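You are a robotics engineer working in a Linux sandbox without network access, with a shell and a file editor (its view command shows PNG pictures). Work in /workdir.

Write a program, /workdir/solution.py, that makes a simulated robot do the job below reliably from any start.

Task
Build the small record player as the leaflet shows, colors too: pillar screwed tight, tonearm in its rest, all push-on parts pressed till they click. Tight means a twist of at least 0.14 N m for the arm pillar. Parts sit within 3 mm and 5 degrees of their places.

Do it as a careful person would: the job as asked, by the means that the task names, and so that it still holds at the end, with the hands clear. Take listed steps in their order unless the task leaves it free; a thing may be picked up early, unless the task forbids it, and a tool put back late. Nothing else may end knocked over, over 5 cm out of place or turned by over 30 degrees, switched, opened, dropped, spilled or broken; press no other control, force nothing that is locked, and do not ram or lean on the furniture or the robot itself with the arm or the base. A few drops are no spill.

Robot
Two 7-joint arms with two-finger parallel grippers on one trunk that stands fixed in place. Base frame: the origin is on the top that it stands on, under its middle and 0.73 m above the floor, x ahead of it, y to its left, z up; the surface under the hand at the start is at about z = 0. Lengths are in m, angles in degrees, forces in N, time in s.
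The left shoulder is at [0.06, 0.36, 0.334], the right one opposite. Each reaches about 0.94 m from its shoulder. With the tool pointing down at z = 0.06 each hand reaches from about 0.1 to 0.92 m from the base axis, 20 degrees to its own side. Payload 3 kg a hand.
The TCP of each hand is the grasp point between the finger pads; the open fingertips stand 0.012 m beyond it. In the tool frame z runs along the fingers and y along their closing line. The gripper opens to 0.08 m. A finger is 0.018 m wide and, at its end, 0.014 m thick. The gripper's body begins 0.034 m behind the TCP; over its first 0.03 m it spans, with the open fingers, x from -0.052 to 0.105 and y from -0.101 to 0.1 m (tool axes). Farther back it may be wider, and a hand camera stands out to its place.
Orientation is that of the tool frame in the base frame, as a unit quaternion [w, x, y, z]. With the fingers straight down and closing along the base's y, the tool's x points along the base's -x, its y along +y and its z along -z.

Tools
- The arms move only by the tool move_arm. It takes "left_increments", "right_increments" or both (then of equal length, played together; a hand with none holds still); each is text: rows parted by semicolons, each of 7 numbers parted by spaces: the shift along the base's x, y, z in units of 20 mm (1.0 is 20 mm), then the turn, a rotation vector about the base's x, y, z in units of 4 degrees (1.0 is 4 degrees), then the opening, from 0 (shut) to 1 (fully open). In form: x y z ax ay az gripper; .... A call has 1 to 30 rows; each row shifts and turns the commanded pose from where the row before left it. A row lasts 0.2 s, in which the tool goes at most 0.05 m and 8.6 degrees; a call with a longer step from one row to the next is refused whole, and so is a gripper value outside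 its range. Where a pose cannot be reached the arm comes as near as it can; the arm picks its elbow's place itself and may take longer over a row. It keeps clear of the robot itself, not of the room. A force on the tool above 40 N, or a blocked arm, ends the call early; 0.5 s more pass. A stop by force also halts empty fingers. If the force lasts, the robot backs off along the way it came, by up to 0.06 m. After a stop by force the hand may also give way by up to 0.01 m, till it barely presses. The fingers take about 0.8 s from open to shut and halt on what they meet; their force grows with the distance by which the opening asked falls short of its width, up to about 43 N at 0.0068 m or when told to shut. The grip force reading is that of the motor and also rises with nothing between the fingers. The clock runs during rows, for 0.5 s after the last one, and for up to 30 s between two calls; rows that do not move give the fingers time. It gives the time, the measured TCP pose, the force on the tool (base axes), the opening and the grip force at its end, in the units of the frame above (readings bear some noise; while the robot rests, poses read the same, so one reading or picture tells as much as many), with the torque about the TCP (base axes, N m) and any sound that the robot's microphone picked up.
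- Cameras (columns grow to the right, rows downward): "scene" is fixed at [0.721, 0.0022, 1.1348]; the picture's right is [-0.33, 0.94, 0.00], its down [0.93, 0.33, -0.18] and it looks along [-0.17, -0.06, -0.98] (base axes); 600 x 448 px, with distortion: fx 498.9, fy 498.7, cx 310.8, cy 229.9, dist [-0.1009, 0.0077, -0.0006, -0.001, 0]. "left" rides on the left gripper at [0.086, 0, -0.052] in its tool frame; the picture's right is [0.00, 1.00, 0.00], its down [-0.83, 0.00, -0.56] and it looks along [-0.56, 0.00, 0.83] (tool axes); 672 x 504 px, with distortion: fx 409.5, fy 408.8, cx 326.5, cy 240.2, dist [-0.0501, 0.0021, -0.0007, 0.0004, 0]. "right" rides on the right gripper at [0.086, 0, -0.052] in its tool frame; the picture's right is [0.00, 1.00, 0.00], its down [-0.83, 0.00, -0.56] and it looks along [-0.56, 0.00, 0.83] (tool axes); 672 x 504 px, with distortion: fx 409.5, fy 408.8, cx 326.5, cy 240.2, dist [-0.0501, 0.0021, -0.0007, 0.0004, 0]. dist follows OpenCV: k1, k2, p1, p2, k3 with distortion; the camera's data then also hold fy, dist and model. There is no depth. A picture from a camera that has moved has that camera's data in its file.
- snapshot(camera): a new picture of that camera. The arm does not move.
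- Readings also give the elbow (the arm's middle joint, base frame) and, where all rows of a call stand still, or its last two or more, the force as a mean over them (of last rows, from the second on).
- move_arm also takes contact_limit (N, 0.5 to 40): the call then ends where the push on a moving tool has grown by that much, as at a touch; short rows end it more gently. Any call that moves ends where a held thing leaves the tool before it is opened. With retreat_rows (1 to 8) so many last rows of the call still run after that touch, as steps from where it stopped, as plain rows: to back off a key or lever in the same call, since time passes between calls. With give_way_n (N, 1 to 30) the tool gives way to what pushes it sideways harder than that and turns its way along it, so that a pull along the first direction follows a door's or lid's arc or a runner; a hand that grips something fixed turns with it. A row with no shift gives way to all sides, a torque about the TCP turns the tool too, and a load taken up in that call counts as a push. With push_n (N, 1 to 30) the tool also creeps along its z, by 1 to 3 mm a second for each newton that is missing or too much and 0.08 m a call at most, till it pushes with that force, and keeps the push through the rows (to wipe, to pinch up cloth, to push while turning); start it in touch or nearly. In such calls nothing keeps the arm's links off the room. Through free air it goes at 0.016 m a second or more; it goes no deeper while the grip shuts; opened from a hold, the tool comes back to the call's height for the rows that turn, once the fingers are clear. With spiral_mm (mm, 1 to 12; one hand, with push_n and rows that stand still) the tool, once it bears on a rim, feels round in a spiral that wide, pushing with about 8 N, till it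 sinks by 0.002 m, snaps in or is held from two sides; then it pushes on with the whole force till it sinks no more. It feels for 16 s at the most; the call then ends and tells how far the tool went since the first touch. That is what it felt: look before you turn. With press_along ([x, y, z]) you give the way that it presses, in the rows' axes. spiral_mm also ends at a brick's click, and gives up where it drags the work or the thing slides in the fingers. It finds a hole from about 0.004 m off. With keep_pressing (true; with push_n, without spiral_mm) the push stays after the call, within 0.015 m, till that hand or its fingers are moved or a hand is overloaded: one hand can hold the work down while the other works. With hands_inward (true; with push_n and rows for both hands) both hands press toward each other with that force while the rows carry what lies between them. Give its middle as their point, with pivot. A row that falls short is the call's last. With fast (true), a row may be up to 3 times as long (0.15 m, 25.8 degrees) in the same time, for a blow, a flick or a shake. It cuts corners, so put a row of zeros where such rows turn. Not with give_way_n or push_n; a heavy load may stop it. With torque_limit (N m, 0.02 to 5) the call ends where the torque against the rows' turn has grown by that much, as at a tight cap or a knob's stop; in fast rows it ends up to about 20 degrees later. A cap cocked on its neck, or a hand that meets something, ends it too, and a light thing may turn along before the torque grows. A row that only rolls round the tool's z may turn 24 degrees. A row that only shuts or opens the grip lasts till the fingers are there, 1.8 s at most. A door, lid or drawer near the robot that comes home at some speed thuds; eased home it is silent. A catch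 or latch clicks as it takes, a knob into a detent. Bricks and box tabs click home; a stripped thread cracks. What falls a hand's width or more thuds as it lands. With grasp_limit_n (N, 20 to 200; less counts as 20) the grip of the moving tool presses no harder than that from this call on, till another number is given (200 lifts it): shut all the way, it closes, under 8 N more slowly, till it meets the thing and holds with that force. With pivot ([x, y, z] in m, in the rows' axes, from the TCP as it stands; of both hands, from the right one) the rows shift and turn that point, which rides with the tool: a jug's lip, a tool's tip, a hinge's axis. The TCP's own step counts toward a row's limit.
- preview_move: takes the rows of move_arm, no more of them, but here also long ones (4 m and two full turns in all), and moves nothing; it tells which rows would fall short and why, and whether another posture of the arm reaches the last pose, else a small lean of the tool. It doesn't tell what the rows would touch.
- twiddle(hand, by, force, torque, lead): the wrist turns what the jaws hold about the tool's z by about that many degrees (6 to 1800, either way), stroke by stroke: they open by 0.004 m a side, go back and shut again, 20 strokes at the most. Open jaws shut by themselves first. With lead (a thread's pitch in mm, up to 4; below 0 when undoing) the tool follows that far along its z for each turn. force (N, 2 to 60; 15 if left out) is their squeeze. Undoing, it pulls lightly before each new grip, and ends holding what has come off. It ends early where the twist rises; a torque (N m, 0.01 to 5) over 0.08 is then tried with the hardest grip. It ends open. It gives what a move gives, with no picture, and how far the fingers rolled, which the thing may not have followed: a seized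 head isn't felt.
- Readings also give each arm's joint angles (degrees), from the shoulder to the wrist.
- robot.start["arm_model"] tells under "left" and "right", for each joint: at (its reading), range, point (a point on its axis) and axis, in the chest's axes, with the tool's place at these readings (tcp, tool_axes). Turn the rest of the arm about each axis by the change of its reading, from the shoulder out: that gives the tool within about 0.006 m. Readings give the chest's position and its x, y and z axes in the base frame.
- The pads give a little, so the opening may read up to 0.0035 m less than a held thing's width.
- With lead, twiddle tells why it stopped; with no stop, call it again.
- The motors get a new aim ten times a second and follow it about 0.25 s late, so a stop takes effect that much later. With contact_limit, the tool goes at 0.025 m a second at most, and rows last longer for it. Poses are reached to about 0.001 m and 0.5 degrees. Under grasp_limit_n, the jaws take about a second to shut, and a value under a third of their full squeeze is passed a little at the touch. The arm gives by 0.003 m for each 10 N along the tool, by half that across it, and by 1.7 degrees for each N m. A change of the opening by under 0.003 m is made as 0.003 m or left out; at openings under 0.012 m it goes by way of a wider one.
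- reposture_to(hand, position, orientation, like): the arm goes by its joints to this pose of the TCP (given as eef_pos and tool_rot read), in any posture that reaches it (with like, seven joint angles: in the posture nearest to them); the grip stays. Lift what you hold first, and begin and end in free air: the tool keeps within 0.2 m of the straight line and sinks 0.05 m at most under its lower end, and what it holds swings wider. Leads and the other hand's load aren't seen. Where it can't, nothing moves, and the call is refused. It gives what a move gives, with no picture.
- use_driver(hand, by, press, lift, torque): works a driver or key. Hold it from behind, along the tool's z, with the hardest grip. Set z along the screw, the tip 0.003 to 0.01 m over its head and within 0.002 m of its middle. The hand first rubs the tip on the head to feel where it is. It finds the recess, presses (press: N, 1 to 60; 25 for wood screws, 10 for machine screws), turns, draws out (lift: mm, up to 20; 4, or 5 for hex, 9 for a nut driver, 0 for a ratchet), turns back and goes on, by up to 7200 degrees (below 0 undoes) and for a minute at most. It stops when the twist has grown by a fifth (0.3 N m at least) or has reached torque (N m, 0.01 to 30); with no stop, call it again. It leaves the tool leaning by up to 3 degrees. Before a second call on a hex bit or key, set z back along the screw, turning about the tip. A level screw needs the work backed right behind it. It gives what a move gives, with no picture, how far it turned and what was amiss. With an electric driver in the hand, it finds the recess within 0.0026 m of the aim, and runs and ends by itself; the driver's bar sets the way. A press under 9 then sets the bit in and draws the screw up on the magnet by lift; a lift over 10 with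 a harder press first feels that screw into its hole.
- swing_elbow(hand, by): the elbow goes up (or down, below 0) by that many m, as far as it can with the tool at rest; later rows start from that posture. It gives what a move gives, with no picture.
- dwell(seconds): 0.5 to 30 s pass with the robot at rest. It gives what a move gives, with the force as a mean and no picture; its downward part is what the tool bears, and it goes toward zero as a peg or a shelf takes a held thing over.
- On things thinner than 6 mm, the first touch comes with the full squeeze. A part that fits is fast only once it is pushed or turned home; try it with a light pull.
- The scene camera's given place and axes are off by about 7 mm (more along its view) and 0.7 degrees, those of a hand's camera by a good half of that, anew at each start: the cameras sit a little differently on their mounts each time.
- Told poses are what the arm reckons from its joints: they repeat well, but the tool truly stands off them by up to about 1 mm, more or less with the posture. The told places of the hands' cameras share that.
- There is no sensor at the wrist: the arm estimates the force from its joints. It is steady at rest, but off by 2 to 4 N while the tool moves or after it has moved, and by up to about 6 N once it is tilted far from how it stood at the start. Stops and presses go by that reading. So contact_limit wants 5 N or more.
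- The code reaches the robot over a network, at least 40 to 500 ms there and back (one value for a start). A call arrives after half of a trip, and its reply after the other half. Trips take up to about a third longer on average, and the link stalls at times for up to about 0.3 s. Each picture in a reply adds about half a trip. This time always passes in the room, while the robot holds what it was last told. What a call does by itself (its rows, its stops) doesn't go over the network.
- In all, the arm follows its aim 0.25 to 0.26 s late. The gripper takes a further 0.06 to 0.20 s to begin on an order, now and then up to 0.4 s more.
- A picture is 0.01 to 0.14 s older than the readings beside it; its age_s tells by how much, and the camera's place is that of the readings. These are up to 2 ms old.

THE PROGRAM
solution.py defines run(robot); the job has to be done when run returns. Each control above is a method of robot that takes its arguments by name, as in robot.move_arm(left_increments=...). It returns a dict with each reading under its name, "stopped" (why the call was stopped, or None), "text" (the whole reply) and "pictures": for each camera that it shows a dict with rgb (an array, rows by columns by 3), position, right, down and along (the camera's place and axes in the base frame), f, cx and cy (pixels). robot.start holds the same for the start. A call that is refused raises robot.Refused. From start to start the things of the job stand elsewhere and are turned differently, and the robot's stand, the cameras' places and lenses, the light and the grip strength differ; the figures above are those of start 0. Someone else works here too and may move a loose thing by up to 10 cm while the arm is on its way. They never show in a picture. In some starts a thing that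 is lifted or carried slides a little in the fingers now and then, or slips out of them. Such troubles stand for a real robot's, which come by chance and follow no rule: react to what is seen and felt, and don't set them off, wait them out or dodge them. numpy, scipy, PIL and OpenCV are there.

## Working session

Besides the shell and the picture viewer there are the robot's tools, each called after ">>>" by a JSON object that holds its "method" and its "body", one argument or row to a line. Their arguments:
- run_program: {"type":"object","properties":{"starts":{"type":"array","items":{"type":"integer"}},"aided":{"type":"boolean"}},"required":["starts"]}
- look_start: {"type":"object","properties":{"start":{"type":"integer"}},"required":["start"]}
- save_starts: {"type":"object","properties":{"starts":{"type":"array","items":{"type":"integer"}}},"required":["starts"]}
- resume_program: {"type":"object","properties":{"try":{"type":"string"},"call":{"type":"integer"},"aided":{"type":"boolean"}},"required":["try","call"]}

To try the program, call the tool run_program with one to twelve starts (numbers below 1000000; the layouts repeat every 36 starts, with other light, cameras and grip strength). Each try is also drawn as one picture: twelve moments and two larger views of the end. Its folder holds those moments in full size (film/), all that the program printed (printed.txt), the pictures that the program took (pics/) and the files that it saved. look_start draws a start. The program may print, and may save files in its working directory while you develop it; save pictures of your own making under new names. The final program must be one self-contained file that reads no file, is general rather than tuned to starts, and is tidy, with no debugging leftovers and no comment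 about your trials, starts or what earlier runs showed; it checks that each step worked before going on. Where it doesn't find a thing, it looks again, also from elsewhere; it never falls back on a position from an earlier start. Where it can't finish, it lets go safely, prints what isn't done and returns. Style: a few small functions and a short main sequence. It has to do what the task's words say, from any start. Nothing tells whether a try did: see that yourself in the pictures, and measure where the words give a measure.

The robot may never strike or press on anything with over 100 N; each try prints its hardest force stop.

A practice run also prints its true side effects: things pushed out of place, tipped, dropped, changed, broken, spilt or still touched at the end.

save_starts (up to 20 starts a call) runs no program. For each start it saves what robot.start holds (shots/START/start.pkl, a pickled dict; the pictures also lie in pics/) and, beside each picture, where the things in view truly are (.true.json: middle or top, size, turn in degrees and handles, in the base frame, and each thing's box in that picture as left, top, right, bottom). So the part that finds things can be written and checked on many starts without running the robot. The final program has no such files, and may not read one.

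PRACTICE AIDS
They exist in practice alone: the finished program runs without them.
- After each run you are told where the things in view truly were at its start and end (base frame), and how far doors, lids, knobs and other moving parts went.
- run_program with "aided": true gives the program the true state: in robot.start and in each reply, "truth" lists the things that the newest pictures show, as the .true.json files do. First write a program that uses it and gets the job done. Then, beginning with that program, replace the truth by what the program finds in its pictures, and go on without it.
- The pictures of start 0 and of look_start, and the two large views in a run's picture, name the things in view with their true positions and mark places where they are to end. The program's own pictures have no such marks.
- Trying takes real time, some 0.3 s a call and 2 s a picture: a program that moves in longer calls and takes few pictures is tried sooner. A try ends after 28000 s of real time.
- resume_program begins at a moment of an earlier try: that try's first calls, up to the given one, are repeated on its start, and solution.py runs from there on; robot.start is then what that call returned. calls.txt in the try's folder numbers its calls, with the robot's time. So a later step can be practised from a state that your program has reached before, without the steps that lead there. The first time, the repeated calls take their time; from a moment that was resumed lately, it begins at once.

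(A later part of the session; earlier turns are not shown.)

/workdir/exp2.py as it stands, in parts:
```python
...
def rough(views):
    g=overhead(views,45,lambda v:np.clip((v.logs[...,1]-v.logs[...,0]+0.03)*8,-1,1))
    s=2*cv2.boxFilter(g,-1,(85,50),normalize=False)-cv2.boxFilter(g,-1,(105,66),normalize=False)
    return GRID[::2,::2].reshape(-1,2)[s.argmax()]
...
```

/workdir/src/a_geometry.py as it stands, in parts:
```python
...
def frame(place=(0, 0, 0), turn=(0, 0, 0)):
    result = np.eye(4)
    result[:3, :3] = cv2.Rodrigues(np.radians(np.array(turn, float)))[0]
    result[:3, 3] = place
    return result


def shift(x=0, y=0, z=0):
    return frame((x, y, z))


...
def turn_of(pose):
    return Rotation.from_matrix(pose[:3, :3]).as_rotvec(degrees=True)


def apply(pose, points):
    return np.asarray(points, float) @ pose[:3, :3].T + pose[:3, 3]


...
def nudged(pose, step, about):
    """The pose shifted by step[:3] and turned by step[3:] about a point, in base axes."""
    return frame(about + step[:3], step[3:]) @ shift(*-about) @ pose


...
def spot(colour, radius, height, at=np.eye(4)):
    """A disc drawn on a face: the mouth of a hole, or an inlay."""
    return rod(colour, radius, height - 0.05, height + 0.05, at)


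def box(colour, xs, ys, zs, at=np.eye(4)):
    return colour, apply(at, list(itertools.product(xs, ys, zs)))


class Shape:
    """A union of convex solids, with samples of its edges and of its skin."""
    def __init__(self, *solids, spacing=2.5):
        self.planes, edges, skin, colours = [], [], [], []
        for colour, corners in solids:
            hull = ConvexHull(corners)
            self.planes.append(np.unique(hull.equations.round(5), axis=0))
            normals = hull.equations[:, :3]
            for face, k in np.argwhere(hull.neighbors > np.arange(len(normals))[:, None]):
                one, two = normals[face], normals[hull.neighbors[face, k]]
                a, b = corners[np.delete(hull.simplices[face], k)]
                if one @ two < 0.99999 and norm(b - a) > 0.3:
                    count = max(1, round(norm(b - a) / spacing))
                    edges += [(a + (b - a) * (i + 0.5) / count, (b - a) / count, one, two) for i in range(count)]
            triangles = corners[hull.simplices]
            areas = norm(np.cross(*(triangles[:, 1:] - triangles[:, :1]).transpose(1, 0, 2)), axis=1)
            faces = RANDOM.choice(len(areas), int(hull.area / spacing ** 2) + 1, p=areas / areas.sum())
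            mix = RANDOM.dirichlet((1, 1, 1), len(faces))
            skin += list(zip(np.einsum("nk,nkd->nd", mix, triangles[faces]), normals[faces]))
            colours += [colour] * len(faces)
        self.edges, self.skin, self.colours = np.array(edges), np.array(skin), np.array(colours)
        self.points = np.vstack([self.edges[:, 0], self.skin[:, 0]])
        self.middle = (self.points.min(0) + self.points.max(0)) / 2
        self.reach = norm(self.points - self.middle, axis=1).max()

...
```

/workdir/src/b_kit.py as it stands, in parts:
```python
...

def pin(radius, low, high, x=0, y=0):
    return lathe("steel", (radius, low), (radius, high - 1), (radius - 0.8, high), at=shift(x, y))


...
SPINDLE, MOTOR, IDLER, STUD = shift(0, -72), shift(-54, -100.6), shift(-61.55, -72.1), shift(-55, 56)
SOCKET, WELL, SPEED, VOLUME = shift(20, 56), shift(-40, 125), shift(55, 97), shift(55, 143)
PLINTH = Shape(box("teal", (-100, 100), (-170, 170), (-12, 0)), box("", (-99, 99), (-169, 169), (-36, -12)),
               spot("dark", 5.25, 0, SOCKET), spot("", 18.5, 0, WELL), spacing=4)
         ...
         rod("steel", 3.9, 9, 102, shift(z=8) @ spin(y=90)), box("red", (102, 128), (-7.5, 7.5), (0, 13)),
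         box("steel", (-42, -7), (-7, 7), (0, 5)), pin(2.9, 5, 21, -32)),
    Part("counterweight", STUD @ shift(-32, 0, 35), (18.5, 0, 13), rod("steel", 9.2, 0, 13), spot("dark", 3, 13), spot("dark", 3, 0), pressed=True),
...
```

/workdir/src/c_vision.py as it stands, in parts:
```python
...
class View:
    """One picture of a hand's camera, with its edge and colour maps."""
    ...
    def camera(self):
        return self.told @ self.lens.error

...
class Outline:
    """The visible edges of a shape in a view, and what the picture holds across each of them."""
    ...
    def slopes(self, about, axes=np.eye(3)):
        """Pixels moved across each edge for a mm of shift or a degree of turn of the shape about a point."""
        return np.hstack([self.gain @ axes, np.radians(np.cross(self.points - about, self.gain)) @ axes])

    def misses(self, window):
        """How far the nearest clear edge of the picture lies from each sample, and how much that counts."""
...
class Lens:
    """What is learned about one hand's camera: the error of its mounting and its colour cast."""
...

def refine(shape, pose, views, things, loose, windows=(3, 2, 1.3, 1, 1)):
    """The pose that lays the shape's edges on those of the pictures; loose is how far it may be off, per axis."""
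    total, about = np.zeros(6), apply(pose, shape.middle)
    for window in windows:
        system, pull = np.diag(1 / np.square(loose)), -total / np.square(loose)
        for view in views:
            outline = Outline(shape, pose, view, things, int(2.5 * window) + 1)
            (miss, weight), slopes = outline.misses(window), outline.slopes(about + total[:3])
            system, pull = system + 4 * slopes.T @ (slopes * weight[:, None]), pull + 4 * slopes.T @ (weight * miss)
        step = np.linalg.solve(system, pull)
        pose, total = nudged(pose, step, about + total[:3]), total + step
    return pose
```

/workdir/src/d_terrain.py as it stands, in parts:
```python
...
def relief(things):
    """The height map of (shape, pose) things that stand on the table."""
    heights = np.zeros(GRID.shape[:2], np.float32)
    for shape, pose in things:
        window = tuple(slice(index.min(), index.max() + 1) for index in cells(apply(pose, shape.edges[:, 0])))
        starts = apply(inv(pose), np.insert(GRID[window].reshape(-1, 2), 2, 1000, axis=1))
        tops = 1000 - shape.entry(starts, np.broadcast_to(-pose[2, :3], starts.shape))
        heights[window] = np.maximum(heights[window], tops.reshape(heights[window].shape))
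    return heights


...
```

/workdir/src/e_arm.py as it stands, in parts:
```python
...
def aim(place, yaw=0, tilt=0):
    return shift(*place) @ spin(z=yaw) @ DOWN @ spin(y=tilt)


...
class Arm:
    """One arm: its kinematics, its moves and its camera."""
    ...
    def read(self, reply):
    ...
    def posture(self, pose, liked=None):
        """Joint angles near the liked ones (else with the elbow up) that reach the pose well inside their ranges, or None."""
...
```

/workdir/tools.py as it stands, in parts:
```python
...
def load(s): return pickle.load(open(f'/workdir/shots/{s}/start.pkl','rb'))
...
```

>>> {"method": "run_program", "body": {
  "starts": [60,61,62,63,64,65,66,67,68,69,70,71],
  "aided": true
}}

```text
start 60: the program ran to its end; ended at 96 s after 60 calls; force stops 0; side effects: none; picture: runs/012_start60/film.png
truly, at the start (base frame, m): idler wheel middle [0.71, -0.093, 0.014], turned 99.0 degrees; bearing bush middle [0.755, -0.256, 0.02], turned -146.0 degrees; player platter middle [0.409, -0.289, 0.029], turned -93.0 degrees; record weight middle [0.736, -0.034, 0.018], turned -180.0 degrees; kit tonearm middle [0.497, 0.272, 0.02], turned 90.0 degrees; counterweight middle [0.635, 0.505, 0.007], turned 93.0 degrees; speaker unit middle [0.516, 0.498, 0.013], turned -143.0 degrees; motor pulley middle [0.605, -0.368, 0.009], turned -46.0 degrees; idler cap middle [0.605, -0.142, 0.014], turned -1.0 degrees; arm pillar middle [0.416, 0.165, 0.023], turned 33.0 degrees; arm rest middle [0.593, 0.421, 0.017], turned 20.0 degrees; pivot cap middle [0.739, 0.193, 0.016], turned 94.0 degrees; speaker grille middle [0.388, 0.441, 0.014], turned 102.0 degrees; ribbed knob middle [0.657, 0.286, 0.019], turned 42.0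 degrees; ribbed knob middle [0.442, 0.324, 0.019], turned -102.0 degrees; player plinth middle [0.566, 0.05, 0.058], turned 90.0 degrees
truly, at the end (base frame, m): idler wheel middle [0.71, -0.093, 0.014], turned 99.0 degrees; bearing bush middle [0.755, -0.256, 0.02], turned -146.0 degrees; player platter middle [0.409, -0.289, 0.029], turned -93.0 degrees; record weight middle [0.736, -0.034, 0.018], turned -180.0 degrees; kit tonearm middle [0.497, 0.272, 0.02], turned 90.0 degrees; counterweight middle [0.635, 0.505, 0.007], turned 93.0 degrees; speaker unit middle [0.516, 0.498, 0.013], turned -143.0 degrees; motor pulley middle [0.605, -0.368, 0.009], turned -46.0 degrees; idler cap middle [0.605, -0.142, 0.014], turned -1.0 degrees; arm pillar middle [0.416, 0.165, 0.023], turned 33.0 degrees; arm rest middle [0.593, 0.421, 0.017], turned 20.0 degrees; pivot cap middle [0.739, 0.193, 0.016], turned 94.0 degrees; speaker grille middle [0.388, 0.441, 0.014], turned 102.0 degrees; ribbed knob middle [0.657, 0.286, 0.019], turned 42.0 degrees; ribbed knob middle [0.442, 0.324, 0.019], turned -102.0 degrees; carton leaflet middle [0.241, -0.78, 0.135], turned 90.0 degrees
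plinth [568.  56.] 5.6710991859436035

start 61: the program ran to its end; ended at 84 s after 60 calls; force stops 0; side effects: none; picture: runs/012_start61/film.png
truly, at the start (base frame, m): idler wheel middle [0.652, -0.373, 0.014], turned 133.0 degrees; bearing bush middle [0.361, -0.18, 0.02], turned 86.0 degrees; player platter middle [0.439, -0.297, 0.031], turned 90.0 degrees; record weight middle [0.703, -0.286, 0.018], turned -119.0 degrees; kit tonearm middle [0.447, 0.222, 0.02], turned 90.0 degrees; counterweight middle [0.673, 0.375, 0.016], turned -124.0 degrees; speaker unit middle [0.555, 0.411, 0.019], turned 105.0 degrees; motor pulley middle [0.658, -0.089, 0.016], turned -89.0 degrees; idler cap middle [0.681, 0.066, 0.014], turned 50.0 degrees; arm pillar middle [0.702, -0.004, 0.022], turned -100.0 degrees; arm rest middle [0.56, 0.35, 0.017], turned -17.0 degrees; pivot cap middle [0.54, 0.27, 0.016], turned -133.0 degrees; speaker grille middle [0.474, 0.379, 0.018], turned -6.0 degrees; ribbed knob middle [0.652, 0.176, 0.019], turned 101.0 degrees; ribbed knob middle [0.681, 0.112, 0.019], turned 75.0 degrees; player plinth middle [0.516, 0.0, 0.058], turned 90.0 degrees
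truly, at the end (base frame, m): idler wheel middle [0.652, -0.373, 0.014], turned 133.0 degrees; bearing bush middle [0.361, -0.18, 0.02], turned 86.0 degrees; player platter middle [0.439, -0.297, 0.031], turned 90.0 degrees; record weight middle [0.703, -0.286, 0.018], turned -119.0 degrees; kit tonearm middle [0.447, 0.222, 0.02], turned 90.0 degrees; counterweight middle [0.673, 0.375, 0.016], turned -124.0 degrees; speaker unit middle [0.555, 0.411, 0.019], turned 105.0 degrees; motor pulley middle [0.658, -0.089, 0.016], turned -89.0 degrees; idler cap middle [0.681, 0.066, 0.014], turned 50.0 degrees; arm pillar middle [0.702, -0.004, 0.022], turned -100.0 degrees; arm rest middle [0.56, 0.35, 0.017], turned -17.0 degrees; pivot cap middle [0.54, 0.27, 0.016], turned -133.0 degrees; speaker grille middle [0.474, 0.379, 0.018], turned -6.0 degrees; ribbed knob middle [0.652, 0.176, 0.019], turned 101.0 degrees; ribbed knob middle [0.681, 0.112, 0.019], turned 75.0 degrees; address label middle [0.41, -0.51, 0.077], turned 90.0 degrees
plinth [512.   0.] 4.783030986785889

start 62: the program ran to its end; ended at 85 s after 60 calls; force stops 0; side effects: none; picture: runs/012_start62/film.png
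truly, at the start (base frame, m): idler wheel middle [0.581, -0.358, 0.014], turned 121.0 degrees; bearing bush middle [0.626, -0.226, 0.02], turned 162.0 degrees; player platter middle [0.439, -0.297, 0.031], turned 90.0 degrees; record weight middle [0.697, -0.084, 0.018], turned -135.0 degrees; kit tonearm middle [0.447, 0.222, 0.02], turned 90.0 degrees; counterweight middle [0.668, 0.45, 0.007], turned 106.0 degrees; speaker unit middle [0.555, 0.479, 0.013], turned -24.0 degrees; motor pulley middle [0.641, -0.434, 0.009], turned 97.0 degrees; idler cap middle [0.698, -0.234, 0.014], turned 41.0 degrees; arm pillar middle [0.677, 0.084, 0.023], turned -89.0 degrees; arm rest middle [0.421, 0.289, 0.017], turned 147.0 degrees; pivot cap middle [0.659, 0.16, 0.016], turned 59.0 degrees; speaker grille middle [0.5, 0.368, 0.018], turned 158.0 degrees; ribbed knob middle [0.606, 0.202, 0.019], turned -162.0 degrees; ribbed knob middle [0.712, 0.184, 0.019], turned -157.0 degrees; player plinth middle [0.516, 0.0, 0.058], turned 90.0 degrees
truly, at the end (base frame, m): idler wheel middle [0.581, -0.358, 0.014], turned 121.0 degrees; bearing bush middle [0.626, -0.226, 0.02], turned 162.0 degrees; player platter middle [0.439, -0.297, 0.031], turned 90.0 degrees; record weight middle [0.697, -0.084, 0.018], turned -135.0 degrees; kit tonearm middle [0.447, 0.222, 0.02], turned 90.0 degrees; counterweight middle [0.668, 0.45, 0.007], turned 106.0 degrees; speaker unit middle [0.555, 0.479, 0.013], turned -24.0 degrees; motor pulley middle [0.641, -0.434, 0.009], turned 97.0 degrees; idler cap middle [0.698, -0.234, 0.014], turned 41.0 degrees; arm pillar middle [0.677, 0.084, 0.023], turned -89.0 degrees; arm rest middle [0.421, 0.289, 0.017], turned 147.0 degrees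; pivot cap middle [0.659, 0.16, 0.016], turned 59.0 degrees; speaker grille middle [0.5, 0.368, 0.018], turned 158.0 degrees; ribbed knob middle [0.606, 0.202, 0.019], turned -162.0 degrees; ribbed knob middle [0.712, 0.184, 0.019], turned -157.0 degrees; address label middle [0.41, -0.51, 0.077], turned 90.0 degrees
plinth [516.   8.] 5.492356777191162

start 63: the program ran to its end; ended at 82 s after 60 calls; force stops 0; side effects: none; picture: runs/012_start63/film.png
truly, at the start (base frame, m): idler wheel middle [0.753, -0.037, 0.014], turned -126.0 degrees; bearing bush middle [0.439, -0.106, 0.02], turned -24.0 degrees; player platter middle [0.489, -0.247, 0.031], turned 90.0 degrees; record weight middle [0.747, -0.216, 0.018], turned -105.0 degrees; kit tonearm middle [0.432, 0.168, 0.02], turned -6.0 degrees; counterweight middle [0.587, 0.464, 0.007], turned 112.0 degrees; speaker unit middle [0.748, 0.462, 0.018], turned 33.0 degrees; motor pulley middle [0.693, -0.078, 0.016], turned -22.0 degrees; idler cap middle [0.708, -0.358, 0.009], turned -85.0 degrees; arm pillar middle [0.494, 0.285, 0.023], turned -52.0 degrees; arm rest middle [0.443, 0.41, 0.017], turned -102.0 degrees; pivot cap middle [0.63, 0.339, 0.016], turned -41.0 degrees; speaker grille middle [0.713, 0.365, 0.018], turned 45.0 degrees; ribbed knob middle [0.693, 0.207, 0.019], turned 9.0 degrees; ribbed knob middle [0.559, 0.298, 0.019], turned 105.0 degrees; player plinth middle [0.566, 0.05, 0.058], turned 90.0 degrees
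truly, at the end (base frame, m): idler wheel middle [0.753, -0.037, 0.014], turned -126.0 degrees; bearing bush middle [0.439, -0.106, 0.02], turned -24.0 degrees; player platter middle [0.489, -0.247, 0.031], turned 90.0 degrees; record weight middle [0.747, -0.216, 0.018], turned -105.0 degrees; kit tonearm middle [0.432, 0.168, 0.02], turned -6.0 degrees; counterweight middle [0.587, 0.464, 0.007], turned 112.0 degrees; speaker unit middle [0.748, 0.462, 0.018], turned 33.0 degrees; motor pulley middle [0.693, -0.078, 0.016], turned -22.0 degrees; idler cap middle [0.708, -0.358, 0.009], turned -85.0 degrees; arm pillar middle [0.494, 0.285, 0.023], turned -52.0 degrees; arm rest middle [0.443, 0.41, 0.017], turned -102.0 degrees; pivot cap middle [0.63, 0.339, 0.016], turned -41.0 degrees; speaker grille middle [0.713, 0.365, 0.018], turned 45.0 degrees; ribbed knob middle [0.693, 0.207, 0.019], turned 9.0 degrees; ribbed knob middle [0.559, 0.298, 0.019], turned 105.0 degrees; carton leaflet middle [0.241, -0.78, 0.135], turned 90.0 degrees
plinth [568.  52.] 5.051789045333862

start 64: the program ran to its end; ended at 83 s after 60 calls; force stops 0; side effects: none; picture: runs/012_start64/film.png
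truly, at the start (base frame, m): idler wheel middle [0.582, -0.168, 0.014], turned 72.0 degrees; bearing bush middle [0.646, -0.346, 0.02], turned -140.0 degrees; player platter middle [0.412, -0.278, 0.031], turned 98.0 degrees; record weight middle [0.692, -0.239, 0.018], turned 116.0 degrees; kit tonearm middle [0.45, 0.278, 0.02], turned 76.0 degrees; counterweight middle [0.651, 0.499, 0.007], turned 107.0 degrees; speaker unit middle [0.69, 0.394, 0.022], turned 12.0 degrees; motor pulley middle [0.692, -0.348, 0.016], turned 37.0 degrees; idler cap middle [0.599, -0.285, 0.014], turned 40.0 degrees; arm pillar middle [0.659, 0.046, 0.023], turned -96.0 degrees; arm rest middle [0.479, 0.37, 0.017], turned 59.0 degrees; pivot cap middle [0.634, 0.314, 0.016], turned 149.0 degrees; speaker grille middle [0.47, 0.453, 0.018], turned 97.0 degrees; ribbed knob middle [0.651, 0.223, 0.019], turned 2.0 degrees; ribbed knob middle [0.678, 0.27, 0.019], turned -116.0 degrees; player plinth middle [0.516, 0.05, 0.058], turned 90.0 degrees
truly, at the end (base frame, m): idler wheel middle [0.582, -0.168, 0.014], turned 72.0 degrees; bearing bush middle [0.646, -0.346, 0.02], turned -140.0 degrees; player platter middle [0.412, -0.278, 0.031], turned 98.0 degrees; record weight middle [0.692, -0.239, 0.018], turned 116.0 degrees; kit tonearm middle [0.45, 0.278, 0.02], turned 76.0 degrees; counterweight middle [0.651, 0.499, 0.007], turned 107.0 degrees; speaker unit middle [0.69, 0.394, 0.022], turned 12.0 degrees; motor pulley middle [0.692, -0.348, 0.016], turned 37.0 degrees; idler cap middle [0.599, -0.285, 0.014], turned 40.0 degrees; arm pillar middle [0.659, 0.046, 0.023], turned -96.0 degrees; arm rest middle [0.479, 0.37, 0.017], turned 59.0 degrees; pivot cap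 middle [0.634, 0.314, 0.016], turned 149.0 degrees; speaker grille middle [0.47, 0.453, 0.018], turned 97.0 degrees; ribbed knob middle [0.651, 0.223, 0.019], turned 2.0 degrees; ribbed knob middle [0.678, 0.27, 0.019], turned -116.0 degrees; red shorts middle [0.346, 0.629, 0.034], its own corners (two of the hem, then the upper outer ends) [[0.392, 0.619, 0.001], [0.383, 0.748, 0.001], [0.279, 0.747, 0.005], [0.253, 0.599, 0.002]], the middle of its top edge [0.326, 0.705, 0.001], 18% lying open
plinth [516.  48.] 5.070883274078369

start 65: the program ran to its end; ended at 94 s after 60 calls; force stops 0; side effects: none; picture: runs/012_start65/film.png
truly, at the start (base frame, m): idler wheel middle [0.574, -0.16, 0.014], turned -71.0 degrees; bearing bush middle [0.714, 0.03, 0.02], turned -31.0 degrees; player platter middle [0.439, -0.247, 0.031], turned 90.0 degrees; record weight middle [0.577, -0.234, 0.018], turned -11.0 degrees; kit tonearm middle [0.421, 0.294, 0.02], turned -90.0 degrees; counterweight middle [0.572, 0.512, 0.007], turned -74.0 degrees; speaker unit middle [0.673, 0.535, 0.013], turned -173.0 degrees; motor pulley middle [0.697, -0.065, 0.016], turned -84.0 degrees; idler cap middle [0.715, -0.357, 0.009], turned -8.0 degrees; arm pillar middle [0.651, 0.092, 0.023], turned 136.0 degrees; arm rest middle [0.331, 0.359, 0.012], turned 82.0 degrees; pivot cap middle [0.676, 0.184, 0.016], turned 114.0 degrees; speaker grille middle [0.491, 0.429, 0.018], turned 103.0 degrees; ribbed knob middle [0.561, 0.281, 0.019], turned 178.0 degrees; ribbed knob middle [0.366, 0.165, 0.019], turned 48.0 degrees; player plinth middle [0.516, 0.05, 0.058], turned 90.0 degrees
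truly, at the end (base frame, m): idler wheel middle [0.574, -0.16, 0.014], turned -71.0 degrees; bearing bush middle [0.714, 0.03, 0.02], turned -31.0 degrees; player platter middle [0.439, -0.247, 0.031], turned 90.0 degrees; record weight middle [0.577, -0.234, 0.018], turned -11.0 degrees; kit tonearm middle [0.421, 0.294, 0.02], turned -90.0 degrees; counterweight middle [0.572, 0.512, 0.007], turned -74.0 degrees; speaker unit middle [0.673, 0.535, 0.013], turned -173.0 degrees; motor pulley middle [0.697, -0.065, 0.016], turned -84.0 degrees; idler cap middle [0.715, -0.357, 0.009], turned -8.0 degrees; arm pillar middle [0.651, 0.092, 0.023], turned 136.0 degrees; arm rest middle [0.331, 0.359, 0.012], turned 82.0 degrees; pivot cap middle [0.676, 0.184, 0.016], turned 114.0 degrees; speaker grille middle [0.491, 0.429, 0.018], turned 103.0 degrees; ribbed knob middle [0.561, 0.281, 0.019], turned 178.0 degrees; ribbed knob middle [0.366, 0.165, 0.019], turned 48.0 degrees; red shorts middle [0.346, 0.629, 0.034], its own corners (two of the hem, then the upper outer ends) [[0.392, 0.619, 0.001], [0.383, 0.748, 0.001], [0.279, 0.747, 0.005], [0.253, 0.599, 0.002]], the middle of its top edge [0.326, 0.705, 0.001], 18% lying open
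plinth [516.  52.] 5.451055288314819

start 66: the program ran to its end; ended at 89 s after 60 calls; force stops 0; side effects: none; picture: runs/012_start66/film.png
truly, at the start (base frame, m): idler wheel middle [0.613, -0.383, 0.014], turned 157.0 degrees; bearing bush middle [0.672, -0.033, 0.02], turned -72.0 degrees; player platter middle [0.439, -0.297, 0.031], turned 90.0 degrees; record weight middle [0.656, -0.285, 0.018], turned -80.0 degrees; kit tonearm middle [0.447, 0.222, 0.02], turned 90.0 degrees; counterweight middle [0.474, 0.314, 0.016], turned -133.0 degrees; speaker unit middle [0.583, 0.397, 0.022], turned -170.0 degrees; motor pulley middle [0.66, -0.139, 0.016], turned -123.0 degrees; idler cap middle [0.711, -0.19, 0.014], turned -67.0 degrees; arm pillar middle [0.414, 0.274, 0.023], turned -27.0 degrees; arm rest middle [0.642, 0.421, 0.009], turned 7.0 degrees; pivot cap middle [0.662, 0.11, 0.016], turned -131.0 degrees; speaker grille middle [0.505, 0.373, 0.018], turned 91.0 degrees; ribbed knob middle [0.577, 0.211, 0.019], turned -136.0 degrees; ribbed knob middle [0.375, 0.164, 0.019], turned -127.0 degrees; player plinth middle [0.516, 0.0, 0.058], turned 90.0 degrees
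truly, at the end (base frame, m): idler wheel middle [0.613, -0.383, 0.014], turned 157.0 degrees; bearing bush middle [0.672, -0.033, 0.02], turned -72.0 degrees; player platter middle [0.439, -0.297, 0.031], turned 90.0 degrees; record weight middle [0.656, -0.285, 0.018], turned -80.0 degrees; kit tonearm middle [0.447, 0.222, 0.02], turned 90.0 degrees; counterweight middle [0.474, 0.314, 0.016], turned -133.0 degrees; speaker unit middle [0.583, 0.397, 0.022], turned -170.0 degrees; motor pulley middle [0.66, -0.139, 0.016], turned -123.0 degrees; idler cap middle [0.711, -0.19, 0.014], turned -67.0 degrees; arm pillar middle [0.414, 0.274, 0.023], turned -27.0 degrees; arm rest middle [0.642, 0.421, 0.009], turned 7.0 degrees; pivot cap middle [0.662, 0.11, 0.016], turned -131.0 degrees; speaker grille middle [0.505, 0.373, 0.018], turned 91.0 degrees; ribbed knob middle [0.577, 0.211, 0.019], turned -136.0 degrees; ribbed knob middle [0.375, 0.164, 0.019], turned -127.0 degrees; address label middle [0.41, -0.51, 0.077], turned 90.0 degrees
plinth [516.   4.] 5.354645490646362

start 67: the program crashed; ended at 15 s after 11 calls; force stops 0; side effects: none; picture: runs/012_start67/film.png
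truly, at the start (base frame, m): idler wheel middle [0.728, -0.223, 0.014], turned -57.0 degrees; bearing bush middle [0.42, -0.225, 0.02], turned 49.0 degrees; player platter middle [0.489, -0.447, 0.031], turned 90.0 degrees; record weight middle [0.648, -0.383, 0.018], turned -99.0 degrees; kit tonearm middle [0.459, 0.091, 0.02], turned -86.0 degrees; counterweight middle [0.747, 0.207, 0.016], turned 81.0 degrees; speaker unit middle [0.559, 0.259, 0.019], turned -112.0 degrees; motor pulley middle [0.685, -0.301, 0.016], turned 169.0 degrees; idler cap middle [0.718, -0.456, 0.014], turned -55.0 degrees; arm pillar middle [0.757, 0.165, 0.023], turned 161.0 degrees; arm rest middle [0.429, 0.218, 0.017], turned 43.0 degrees; pivot cap middle [0.744, -0.005, 0.016], turned -30.0 degrees; speaker grille middle [0.653, 0.304, 0.009], turned 160.0 degrees; ribbed knob middle [0.58, 0.066, 0.019], turned -119.0 degrees; ribbed knob middle [0.723, -0.133, 0.019], turned -173.0 degrees; player plinth middle [0.566, -0.15, 0.058], turned 90.0 degrees
truly, at the end (base frame, m): idler wheel middle [0.728, -0.223, 0.014], turned -57.0 degrees; bearing bush middle [0.42, -0.225, 0.02], turned 49.0 degrees; player platter middle [0.489, -0.447, 0.031], turned 90.0 degrees; record weight middle [0.648, -0.383, 0.018], turned -99.0 degrees; kit tonearm middle [0.459, 0.091, 0.02], turned -86.0 degrees; counterweight middle [0.747, 0.207, 0.016], turned 81.0 degrees; speaker unit middle [0.559, 0.259, 0.019], turned -112.0 degrees; motor pulley middle [0.685, -0.301, 0.016], turned 169.0 degrees; idler cap middle [0.718, -0.456, 0.014], turned -55.0 degrees; arm pillar middle [0.757, 0.165, 0.023], turned 161.0 degrees; arm rest middle [0.429, 0.218, 0.017], turned 43.0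 degrees; pivot cap middle [0.744, -0.005, 0.016], turned -30.0 degrees; speaker grille middle [0.653, 0.304, 0.009], turned 160.0 degrees; ribbed knob middle [0.58, 0.066, 0.019], turned -119.0 degrees; ribbed knob middle [0.723, -0.133, 0.019], turned -173.0 degrees; player plinth middle [0.566, -0.15, 0.058], turned 90.0 degrees
plinth [ 568. -152.] 5.761488437652588
Traceback (most recent call last):
  File "solution.py", line 489, in run
    a.travel(g,T); keep(a,'%s%d_%s'%(name,k,a.name))
    ~~~~~~~~^^^^^
  File "solution.py", line 441, in travel
    raise Trouble("there is no free way for the %s arm" % self.name)
<run_path>.Trouble: there is no free way for the left arm

start 68: the program ran to its end; ended at 82 s after 60 calls; force stops 0; side effects: none; picture: runs/012_start68/film.png
truly, at the start (base frame, m): idler wheel middle [0.661, -0.353, 0.014], turned -45.0 degrees; bearing bush middle [0.638, -0.425, 0.02], turned -155.0 degrees; player platter middle [0.439, -0.397, 0.031], turned 90.0 degrees; record weight middle [0.656, -0.26, 0.018], turned 102.0 degrees; kit tonearm middle [0.711, -0.023, 0.02], turned -5.0 degrees; counterweight middle [0.606, 0.248, 0.016], turned -139.0 degrees; speaker unit middle [0.442, 0.24, 0.022], turned -97.0 degrees; motor pulley middle [0.553, -0.346, 0.016], turned 177.0 degrees; idler cap middle [0.579, -0.43, 0.014], turned 17.0 degrees; arm pillar middle [0.548, 0.186, 0.023], turned 94.0 degrees; arm rest middle [0.394, 0.32, 0.009], turned -40.0 degrees; pivot cap middle [0.358, 0.183, 0.016], turned 125.0 degrees; speaker grille middle [0.545, 0.342, 0.009], turned 163.0 degrees; ribbed knob middle [0.597, 0.105, 0.019], turned -99.0 degrees; ribbed knob middle [0.426, 0.186, 0.019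], turned -93.0 degrees; player plinth middle [0.516, -0.1, 0.058], turned 90.0 degrees
truly, at the end (base frame, m): idler wheel middle [0.661, -0.353, 0.014], turned -45.0 degrees; bearing bush middle [0.638, -0.425, 0.02], turned -155.0 degrees; player platter middle [0.439, -0.397, 0.031], turned 90.0 degrees; record weight middle [0.656, -0.26, 0.018], turned 102.0 degrees; kit tonearm middle [0.711, -0.023, 0.02], turned -5.0 degrees; counterweight middle [0.606, 0.248, 0.016], turned -139.0 degrees; speaker unit middle [0.442, 0.24, 0.022], turned -97.0 degrees; motor pulley middle [0.553, -0.346, 0.016], turned 177.0 degrees; idler cap middle [0.579, -0.43, 0.014], turned 17.0 degrees; arm pillar middle [0.548, 0.186, 0.023], turned 94.0 degrees; arm rest middle [0.394, 0.32, 0.009], turned -40.0 degrees; pivot cap middle [0.358, 0.183, 0.016], turned 125.0 degrees; speaker grille middle [0.545, 0.342, 0.009], turned 163.0 degrees; ribbed knob middle [0.597, 0.105, 0.019], turned -99.0 degrees; ribbed knob middle [0.426, 0.186, 0.019], turned -93.0 degrees; address label middle [0.41, -0.61, 0.077], turned 90.0 degrees
plinth [ 520. -104.] 4.648482084274292

start 69: the program ran to its end; ended at 88 s after 60 calls; force stops 0; side effects: none; picture: runs/012_start69/film.png
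truly, at the start (base frame, m): idler wheel middle [0.69, -0.356, 0.014], turned 179.0 degrees; bearing bush middle [0.689, -0.26, 0.02], turned -158.0 degrees; player platter middle [0.489, -0.347, 0.031], turned 90.0 degrees; record weight middle [0.749, -0.399, 0.018], turned 178.0 degrees; kit tonearm middle [0.418, 0.099, 0.02], turned -10.0 degrees; counterweight middle [0.452, 0.385, 0.007], turned -163.0 degrees; speaker unit middle [0.73, 0.347, 0.022], turned -170.0 degrees; motor pulley middle [0.607, -0.423, 0.016], turned -91.0 degrees; idler cap middle [0.669, -0.441, 0.014], turned -33.0 degrees; arm pillar middle [0.716, -0.068, 0.023], turned 116.0 degrees; arm rest middle [0.526, 0.374, 0.009], turned 37.0 degrees; pivot cap middle [0.755, 0.26, 0.016], turned 17.0 degrees; speaker grille middle [0.606, 0.369, 0.014], turned -123.0 degrees; ribbed knob middle [0.611, 0.177, 0.019], turned -35.0 degrees; ribbed knob middle [0.746, 0.124, 0.019], turned 42.0 degrees; toy fish middle [0.603, -0.515, 0.013], turned 175.0 degrees
truly, at the end (base frame, m): idler wheel middle [0.69, -0.356, 0.014], turned 179.0 degrees; bearing bush middle [0.689, -0.26, 0.02], turned -158.0 degrees; player platter middle [0.489, -0.347, 0.031], turned 90.0 degrees; record weight middle [0.749, -0.399, 0.018], turned 178.0 degrees; kit tonearm middle [0.418, 0.099, 0.02], turned -10.0 degrees; counterweight middle [0.452, 0.385, 0.007], turned -163.0 degrees; speaker unit middle [0.73, 0.347, 0.022], turned -170.0 degrees; motor pulley middle [0.607, -0.423, 0.016], turned -91.0 degrees; idler cap middle [0.669, -0.441, 0.014], turned -33.0 degrees; arm pillar middle [0.716, -0.068, 0.023], turned 116.0 degrees; arm rest middle [0.526, 0.374, 0.009], turned 37.0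 degrees; pivot cap middle [0.755, 0.26, 0.016], turned 17.0 degrees; speaker grille middle [0.606, 0.369, 0.014], turned -123.0 degrees; ribbed knob middle [0.611, 0.177, 0.019], turned -35.0 degrees; ribbed knob middle [0.746, 0.124, 0.019], turned 42.0 degrees; address label middle [0.46, -0.56, 0.077], turned 90.0 degrees
plinth [568. -48.] 5.2678210735321045

start 70: the program ran to its end; ended at 84 s after 60 calls; force stops 0; side effects: none; picture: runs/012_start70/film.png
truly, at the start (base frame, m): idler wheel middle [0.657, -0.263, 0.014], turned 165.0 degrees; bearing bush middle [0.593, -0.23, 0.02], turned -90.0 degrees; player platter middle [0.369, -0.433, 0.031], turned 92.0 degrees; record weight middle [0.583, -0.503, 0.018], turned 83.0 degrees; kit tonearm middle [0.397, 0.122, 0.02], turned 90.0 degrees; counterweight middle [0.559, 0.269, 0.016], turned -108.0 degrees; speaker unit middle [0.454, 0.277, 0.022], turned 106.0 degrees; motor pulley middle [0.655, -0.414, 0.016], turned 164.0 degrees; idler cap middle [0.526, -0.424, 0.014], turned -4.0 degrees; arm pillar middle [0.628, -0.062, 0.023], turned 174.0 degrees; arm rest middle [0.3, 0.242, 0.017], turned -84.0 degrees; pivot cap middle [0.639, 0.003, 0.016], turned -39.0 degrees; speaker grille middle [0.571, 0.357, 0.009], turned 117.0 degrees; ribbed knob middle [0.541, 0.12, 0.019], turned 90.0 degrees; ribbed knob middle [0.651, 0.26, 0.019], turned -82.0 degrees; pate can middle [0.605, -0.565, 0.017], turned 90.0 degrees
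truly, at the end (base frame, m): idler wheel middle [0.657, -0.263, 0.014], turned 165.0 degrees; bearing bush middle [0.593, -0.23, 0.02], turned -90.0 degrees; player platter middle [0.369, -0.433, 0.031], turned 92.0 degrees; record weight middle [0.583, -0.503, 0.018], turned 83.0 degrees; kit tonearm middle [0.397, 0.122, 0.02], turned 90.0 degrees; counterweight middle [0.559, 0.269, 0.016], turned -108.0 degrees; speaker unit middle [0.454, 0.277, 0.022], turned 106.0 degrees; motor pulley middle [0.655, -0.414, 0.016], turned 164.0 degrees; idler cap middle [0.526, -0.424, 0.014], turned -4.0 degrees; arm pillar middle [0.628, -0.062, 0.023], turned 174.0 degrees; arm rest middle [0.3, 0.242, 0.017], turned -84.0 degrees; pivot cap middle [0.639, 0.003, 0.016], turned -39.0 degrees; speaker grille middle [0.571, 0.357, 0.009], turned 117.0 degrees; ribbed knob middle [0.541, 0.12, 0.019], turned 90.0 degrees; ribbed knob middle [0.651, 0.26, 0.019], turned -82.0 degrees; address label middle [0.36, -0.61, 0.077], turned 90.0 degrees
plinth [ 472. -100.] 5.234426259994507

start 71: the program ran to its end; ended at 98 s after 60 calls; force stops 0; side effects: none; picture: runs/012_start71/film.png
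truly, at the start (base frame, m): idler wheel middle [0.592, -0.351, 0.014], turned -7.0 degrees; bearing bush middle [0.701, 0.062, 0.02], turned 36.0 degrees; player platter middle [0.439, -0.297, 0.031], turned 90.0 degrees; record weight middle [0.657, -0.02, 0.018], turned 12.0 degrees; kit tonearm middle [0.447, 0.222, 0.02], turned 90.0 degrees; counterweight middle [0.638, 0.324, 0.016], turned -142.0 degrees; speaker unit middle [0.474, 0.37, 0.022], turned 61.0 degrees; motor pulley middle [0.595, -0.411, 0.008], turned 139.0 degrees; idler cap middle [0.655, -0.16, 0.014], turned -44.0 degrees; arm pillar middle [0.507, 0.272, 0.023], turned 70.0 degrees; arm rest middle [0.555, 0.428, 0.008], turned -114.0 degrees; pivot cap middle [0.705, 0.128, 0.016], turned -177.0 degrees; speaker grille middle [0.382, 0.39, 0.018], turned -48.0 degrees; ribbed knob middle [0.607, 0.207, 0.019], turned -93.0 degrees; ribbed knob middle [0.582, 0.249, 0.019], turned -9.0 degrees; player plinth middle [0.516, 0.0, 0.058], turned 90.0 degrees
truly, at the end (base frame, m): idler wheel middle [0.592, -0.351, 0.014], turned -7.0 degrees; bearing bush middle [0.701, 0.062, 0.02], turned 36.0 degrees; player platter middle [0.439, -0.297, 0.031], turned 90.0 degrees; record weight middle [0.657, -0.02, 0.018], turned 12.0 degrees; kit tonearm middle [0.447, 0.222, 0.02], turned 90.0 degrees; counterweight middle [0.638, 0.324, 0.016], turned -142.0 degrees; speaker unit middle [0.474, 0.37, 0.022], turned 61.0 degrees; motor pulley middle [0.595, -0.411, 0.008], turned 139.0 degrees; idler cap middle [0.655, -0.16, 0.014], turned -44.0 degrees; arm pillar middle [0.507, 0.272, 0.023], turned 70.0 degrees; arm rest middle [0.555, 0.428, 0.008], turned -114.0 degrees; pivot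 cap middle [0.705, 0.128, 0.016], turned -177.0 degrees; speaker grille middle [0.382, 0.39, 0.018], turned -48.0 degrees; ribbed knob middle [0.607, 0.207, 0.019], turned -93.0 degrees; ribbed knob middle [0.582, 0.249, 0.019], turned -9.0 degrees; address label middle [0.41, -0.51, 0.077], turned 90.0 degrees
plinth [516.   0.] 5.703463315963745
```

```bash
cd /workdir
cat > sv.py <<'E'
from dev import *
import pickle,glob,time,sys
from tools import scatter
np.set_printoptions(suppress=True,precision=2,linewidth=190)
STARTS=[s for s in range(36,72) if s!=67]
def survey(s):
    lens={'left':Lens(),'right':Lens()}; V={}; T={}
    for f in sorted(glob.glob('/workdir/runs/01[012]_start%d/*.pkl'%s)):
        p=pickle.load(open(f,'rb')); V[f.split('/')[-1][:-4]]=View(p,lens[p['hand']],p['opening'])
        for t in p['truth']: T[(t['name'],tuple(t['centre']))]=t
    return V,list(T.values()),lens
E
python3 - <<'E'
s=open('/workdir/src/c_vision.py').read()
a=s.index('def refine(')
s=s[:a]+'''def refine(shape, pose, views, things, loose, windows=(3, 2, 1.5, 1.2), lenses=()):
    """The pose that lays the shape's edges on those of the pictures; loose is how far it may be off, per axis.

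    Each picture's told place may be a little off, and so may the mountings of the given lenses."""
    loose = np.r_[loose, [0.35] * 3 * len(views), [3, 3, 3, 0.5, 0.5, 0.5] * len(lenses)]
    total, first_lens = np.zeros(len(loose)), 6 + 3 * len(views)
    for window in windows:
        system, pull, about = np.diag(loose ** -2), -total / loose ** 2, apply(pose, shape.middle)
        for k, view in enumerate(views):
            own = slice(6 + 3 * k, 9 + 3 * k)
            outline = Outline(shape, shift(*total[own]) @ pose, view, things, int(2.5 * window) + 1)
            (miss, weight), slopes = outline.misses(window), np.zeros((len(outline.points), len(loose)))
            slopes[:, :6], slopes[:, own] = outline.slopes(about), outline.gain
            if lenses:
                start = first_lens + 6 * lenses.index(view.lens)
                slopes[:, start:start + 6] = -outline.slopes(view.camera[:3, 3], view.camera[:3, :3])
            system, pull = system + 4 * slopes.T @ (slopes * weight[:, None]), pull + 4 * slopes.T @ (weight * miss)
        step = np.linalg.solve(system, pull)
        pose, total = nudged(pose, step[:6], about), total + step
        for lens, change in zip(lenses, step[first_lens:].reshape(-1, 2, 3)):
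            lens.error = lens.error @ frame(*change)
    return pose
'''
open('/workdir/src/c_vision.py','w').write(s)
s=open('/workdir/src/a_geometry.py').read()
s=s.replace('if one @ two < 0.99999 and norm(b - a) > 0.3:','if colour is not None and one @ two < 0.99999 and norm(b - a) > 0.3:')
s=s.replace('colours += [colour] * len(faces)','colours += [colour or ""] * len(faces)')
open('/workdir/src/a_geometry.py','w').write(s)
s=open('/workdir/src/b_kit.py').read()
a=s.index('PLINTH = '); b=s.index('KIT = [')
s=s[:a]+'''PLINTH = Shape(box("teal", (-100, 100), (-170, 170), (-12, 0)), box(None, (-99, 99), (-169, 169), (-36, -12)),
               spot("dark", 5.25, 0, SOCKET), spot("", 18.5, 0, WELL), pin(3.9, 0, 62, SPINDLE), pin(2.45, 0, 14, MOTOR),
               pin(2.95, 0, 16, IDLER), pin(3.95, 0, 12, STUD), pin(2.95, 0, 13, SPEED), pin(2.95, 0, 13, VOLUME), spacing=3)

'''+s[b:]
s=s.replace('def pin(radius, low, high, x=0, y=0):','def pin(radius, low, high, at=np.eye(4)):').replace('(radius - 0.8, high), at=shift(x, y))','(radius - 0.8, high), at=at)').replace('pin(2.9, 5, 21, -32)','pin(2.9, 5, 21, shift(-32))')
open('/workdir/src/b_kit.py','w').write(s)
s=open('/workdir/src/d_terrain.py').read()
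s=s.replace('shape.edges[:, 0])))','shape.points)))')
open('/workdir/src/d_terrain.py','w').write(s)
E
cat > t_cal.py <<'E'
from sv import *
exec(open('exp2.py').read().split('def keep')[0])
class Rb: start=load(31)
L=Arm(Rb,'left'); az=np.degrees(np.arctan2(-152-360,568-60)); print('reach 67:',L.posture(aim((568,-152,250),az,22)),L.posture(aim((568,-152,210),az,0)))
out={}
for s in STARTS[int(sys.argv[1])::2]:
    V,T,lens=survey(s); t=time.time()
    c=rough([V['o_left'],V['o_right']]); P=np.array([t['centre'] for t in T if 'plinth' in t['name']][0])*1000
    B=refine(PLINTH,shift(*c,45.3),list(V.values()),[],[10,10,.5,.01,.01,2],(12,8,5,3,2,1.5,1,1),list(lens.values()))
    print(s,(B[:3,3]-[P[0],P[1],45]),turn_of(B)[2:],*[np.r_[l.error[:3,3],turn_of(l.error)] for l in lens.values()],'%.1f'%(time.time()-t))
    pickle.dump((B,{k:l.error for k,l in lens.items()}),open('tmp/cal%d.pkl'%s,'wb'))
E
export OMP_NUM_THREADS=1 OPENBLAS_NUM_THREADS=1; python3 t_cal.py 0 > tmp/o0 & python3 t_cal.py 1 > tmp/o1; wait; cat tmp/o0 tmp/o1 | sort
```

```text
36 [0.74 0.32 0.72] [0.05] [-2.01  0.07  3.59 -0.12  0.17 -0.45] [-1.91  5.05 -0.88 -0.03 -0.03 -0.47] 0.8
37 [-0.1  -0.63 -0.69] [0.02] [-4.62  2.16 -4.11  0.24  0.08  0.21] [-0.09 -2.57 -2.47  0.02 -0.25  0.1 ] 0.7
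38 [ 0.1  -0.21  0.18] [0.07] [ 2.02 -0.92  2.48 -0.31 -0.26 -0.27] [ 0.87 -0.04 -5.76 -0.21  0.03 -0.13] 0.9
39 [ 0.38 -0.74 -0.34] [-0.02] [ 1.15  0.71 -5.58  0.19 -0.14 -0.16] [-1.4   3.03 -1.65  0.07  0.17  0.17] 0.8
40 [-0.05 -0.55  0.38] [0.03] [ 3.26 -0.51  2.17 -0.58 -0.34 -0.1 ] [ 1.83 -1.21  8.11  0.13  0.25  0.1 ] 0.7
41 [0.44 0.03 0.25] [-0.11] [ 0.54  0.8  -2.67 -0.44 -0.15 -0.2 ] [-0.2  -0.4  -7.48 -0.25 -0.12 -0.36] 0.8
42 [-0.13 -0.46 -0.14] [-0.03] [ 1.61  2.25 -2.74 -0.47  0.23  0.02] [-1.79  6.04 -5.7   0.24  0.04  0.02] 0.8
43 [ 0.28 -1.74  0.06] [0.04] [-0.15 -0.46 -1.72 -0.14 -0.03  0.23] [ 3.05 -0.69  2.05  0.2   0.32 -0.16] 0.8
44 [ 0.36  0.16 -0.35] [0.02] [-2.14 -1.15 -2.25 -0.15  0.11 -0.23] [-0.09 -0.54 -6.05 -0.01 -0.19  0.36] 0.8
45 [-0.45  0.59 -0.1 ] [-0.07] [ 0.13  0.7  -1.59  0.6  -0.16 -0.29] [ 0.57  0.19 -2.58 -0.06 -0.37  0.09] 0.8
46 [-0.15  0.27 -0.47] [0.07] [ 0.23 -2.05  2.15  0.26 -0.11 -0.22] [ 0.37  2.2   1.1   0.55 -0.28 -0.58] 0.7
47 [ 0.28 -0.43  0.02] [0.04] [ 1.58  0.69  3.69 -0.37  0.07 -0.28] [-0.06  1.01  6.55  0.01  0.03 -0.04] 0.7
48 [0.09 1.02 0.87] [-0.01] [-2.25 -2.01  7.83  0.02  0.1   0.5 ] [-1.42 -0.31  9.03 -0.29 -0.01  0.49] 0.7
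49 [-0.36 -0.2  -0.25] [-0.02] [-0.38 -0.14 -4.87 -0.2   0.39 -0.41] [ 5.9  -0.71  2.74  0.03 -0.46 -0.2 ] 0.8
50 [ 0.04  0.71 -0.05] [-0.] [ 1.59  2.92  0.63  0.23 -0.06 -0.51] [-1.11  3.15  7.16  0.02  0.41 -0.12] 0.8
51 [-0.1  -0.75 -0.03] [0.11] [ 2.56  1.06  0.57 -0.27 -0.01 -0.27] [ 0.88 -0.7   5.05 -0.04  0.06 -0.08] 0.7
52 [ 0.17 -0.72 -0.23] [0.05] [ 2.68  0.95 -3.06 -0.02 -0.35  0.2 ] [ 2.   -2.09  1.27 -0.31  0.04 -0.22] 0.7
53 [0.42 0.22 0.02] [-0.03] [-1.75 -5.25 -5.4   0.2  -0.06 -0.02] [ 3.12 -0.95 -1.3   0.28 -0.04 -0.54] 0.8
54 [-0.67 -0.55 -0.16] [0.01] [-2.92  0.8   3.73 -0.22 -0.38 -0.09] [ 1.54 -0.07 -6.12 -0.2  -0.14  0.19] 0.7
55 [-0.13  0.77  0.61] [0.1] [ 0.6  -1.08  0.52  0.33  0.23 -0.07] [-1.52  3.87  6.21  0.03  0.33  0.36] 0.7
56 [-0.39 -1.37  0.07] [0.11] [ 2.04 -0.09  2.88  0.61  0.42 -0.25] [ 1.71 -2.36  0.37 -0.11  0.31 -0.3 ] 0.7
57 [0.46 1.59 0.32] [-0.08] [-0.26  2.67  0.34  0.6  -0.47 -0.07] [-1.22  2.02  0.22 -0.08  0.13  0.06] 0.7
58 [-0.1  -0.31  0.47] [0.04] [-2.98  2.48  1.56 -0.02 -0.2  -0.26] [ 1.84  0.16  3.96  0.03 -0.19 -0.06] 0.7
59 [-0.12  0.6  -0.08] [0.1] [ 0.88 -1.12  3.62 -0.14  0.05  0.03] [ 0.14  0.99 -2.38 -0.29  0.17  0.18] 0.7
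60 [-0.07  0.88 -0.7 ] [0.03] [ 1.63 -1.7  -4.    0.2  -0.41 -0.03] [-1.07 -0.47 -2.94  0.24  0.11 -0.4 ] 0.7
61 [-0.33  0.11  0.09] [-0.03] [-4.58 -2.02  2.79 -0.12  0.16 -0.22] [ 0.53  2.48  0.51 -0.34 -0.03  0.12] 0.7
62 [-0.62  0.67 -0.4 ] [0.14] [-6.28  2.89 -6.09  0.12  0.27 -0.01] [ 2.85 -5.25  2.05 -0.07  0.28 -0.46] 0.8
63 [ 0.42  0.41 -0.04] [0.] [ 1.88  2.46  3.37  0.06 -0.05  0.29] [ 1.84 -1.31 -0.58  0.46  0.18  0.17] 0.7
64 [ 0.53  0.06 -0.04] [-0.02] [ 1.1   1.31 -0.49  0.12  0.02  0.13] [ 1.58 -1.47 -5.93  0.05  0.08  0.17] 0.7
65 [0.13 0.38 0.15] [-0.02] [-2.28  2.2  -0.84  0.14 -0.02  0.02] [-0.57  1.51  3.9  -0.3  -0.18  0.  ] 0.7
66 [ 0.27  0.15 -0.11] [0.06] [ -1.43   2.97 -10.54  -0.1    0.28   0.15] [ 0.24  0.25  0.2  -0.03 -0.39 -0.39] 0.7
68 [-0.47 -0.93  0.94] [0.01] [ 3.92  1.45 -6.1   0.03  0.22 -0.48] [ 3.5  -1.76  1.31  0.66  0.28  0.25] 0.7
69 [0.16 0.65 0.7 ] [-0.03] [-1.2   0.51  7.02  0.45  0.03  0.53] [-1.27  3.31  6.02  0.11  0.17  0.34] 0.8
70 [0.13 0.49 0.11] [0.02] [-1.3   1.12  3.76  0.28 -0.22  0.19] [ 1.95 -0.47 -1.71  0.42 -0.08 -0.39] 0.7
71 [-0.2  -0.06  0.43] [0.06] [-1.33  3.48  3.4   0.13 -0.06 -0.15] [ 0.64  1.41  0.96  0.15 -0.09 -0.2 ] 0.8
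reach 67: None [45.78 37.65 -0.72 81.8   0.5  60.56 -0.26]
reach 67: None [45.78 37.65 -0.72 81.8   0.5  60.56 -0.26]
```

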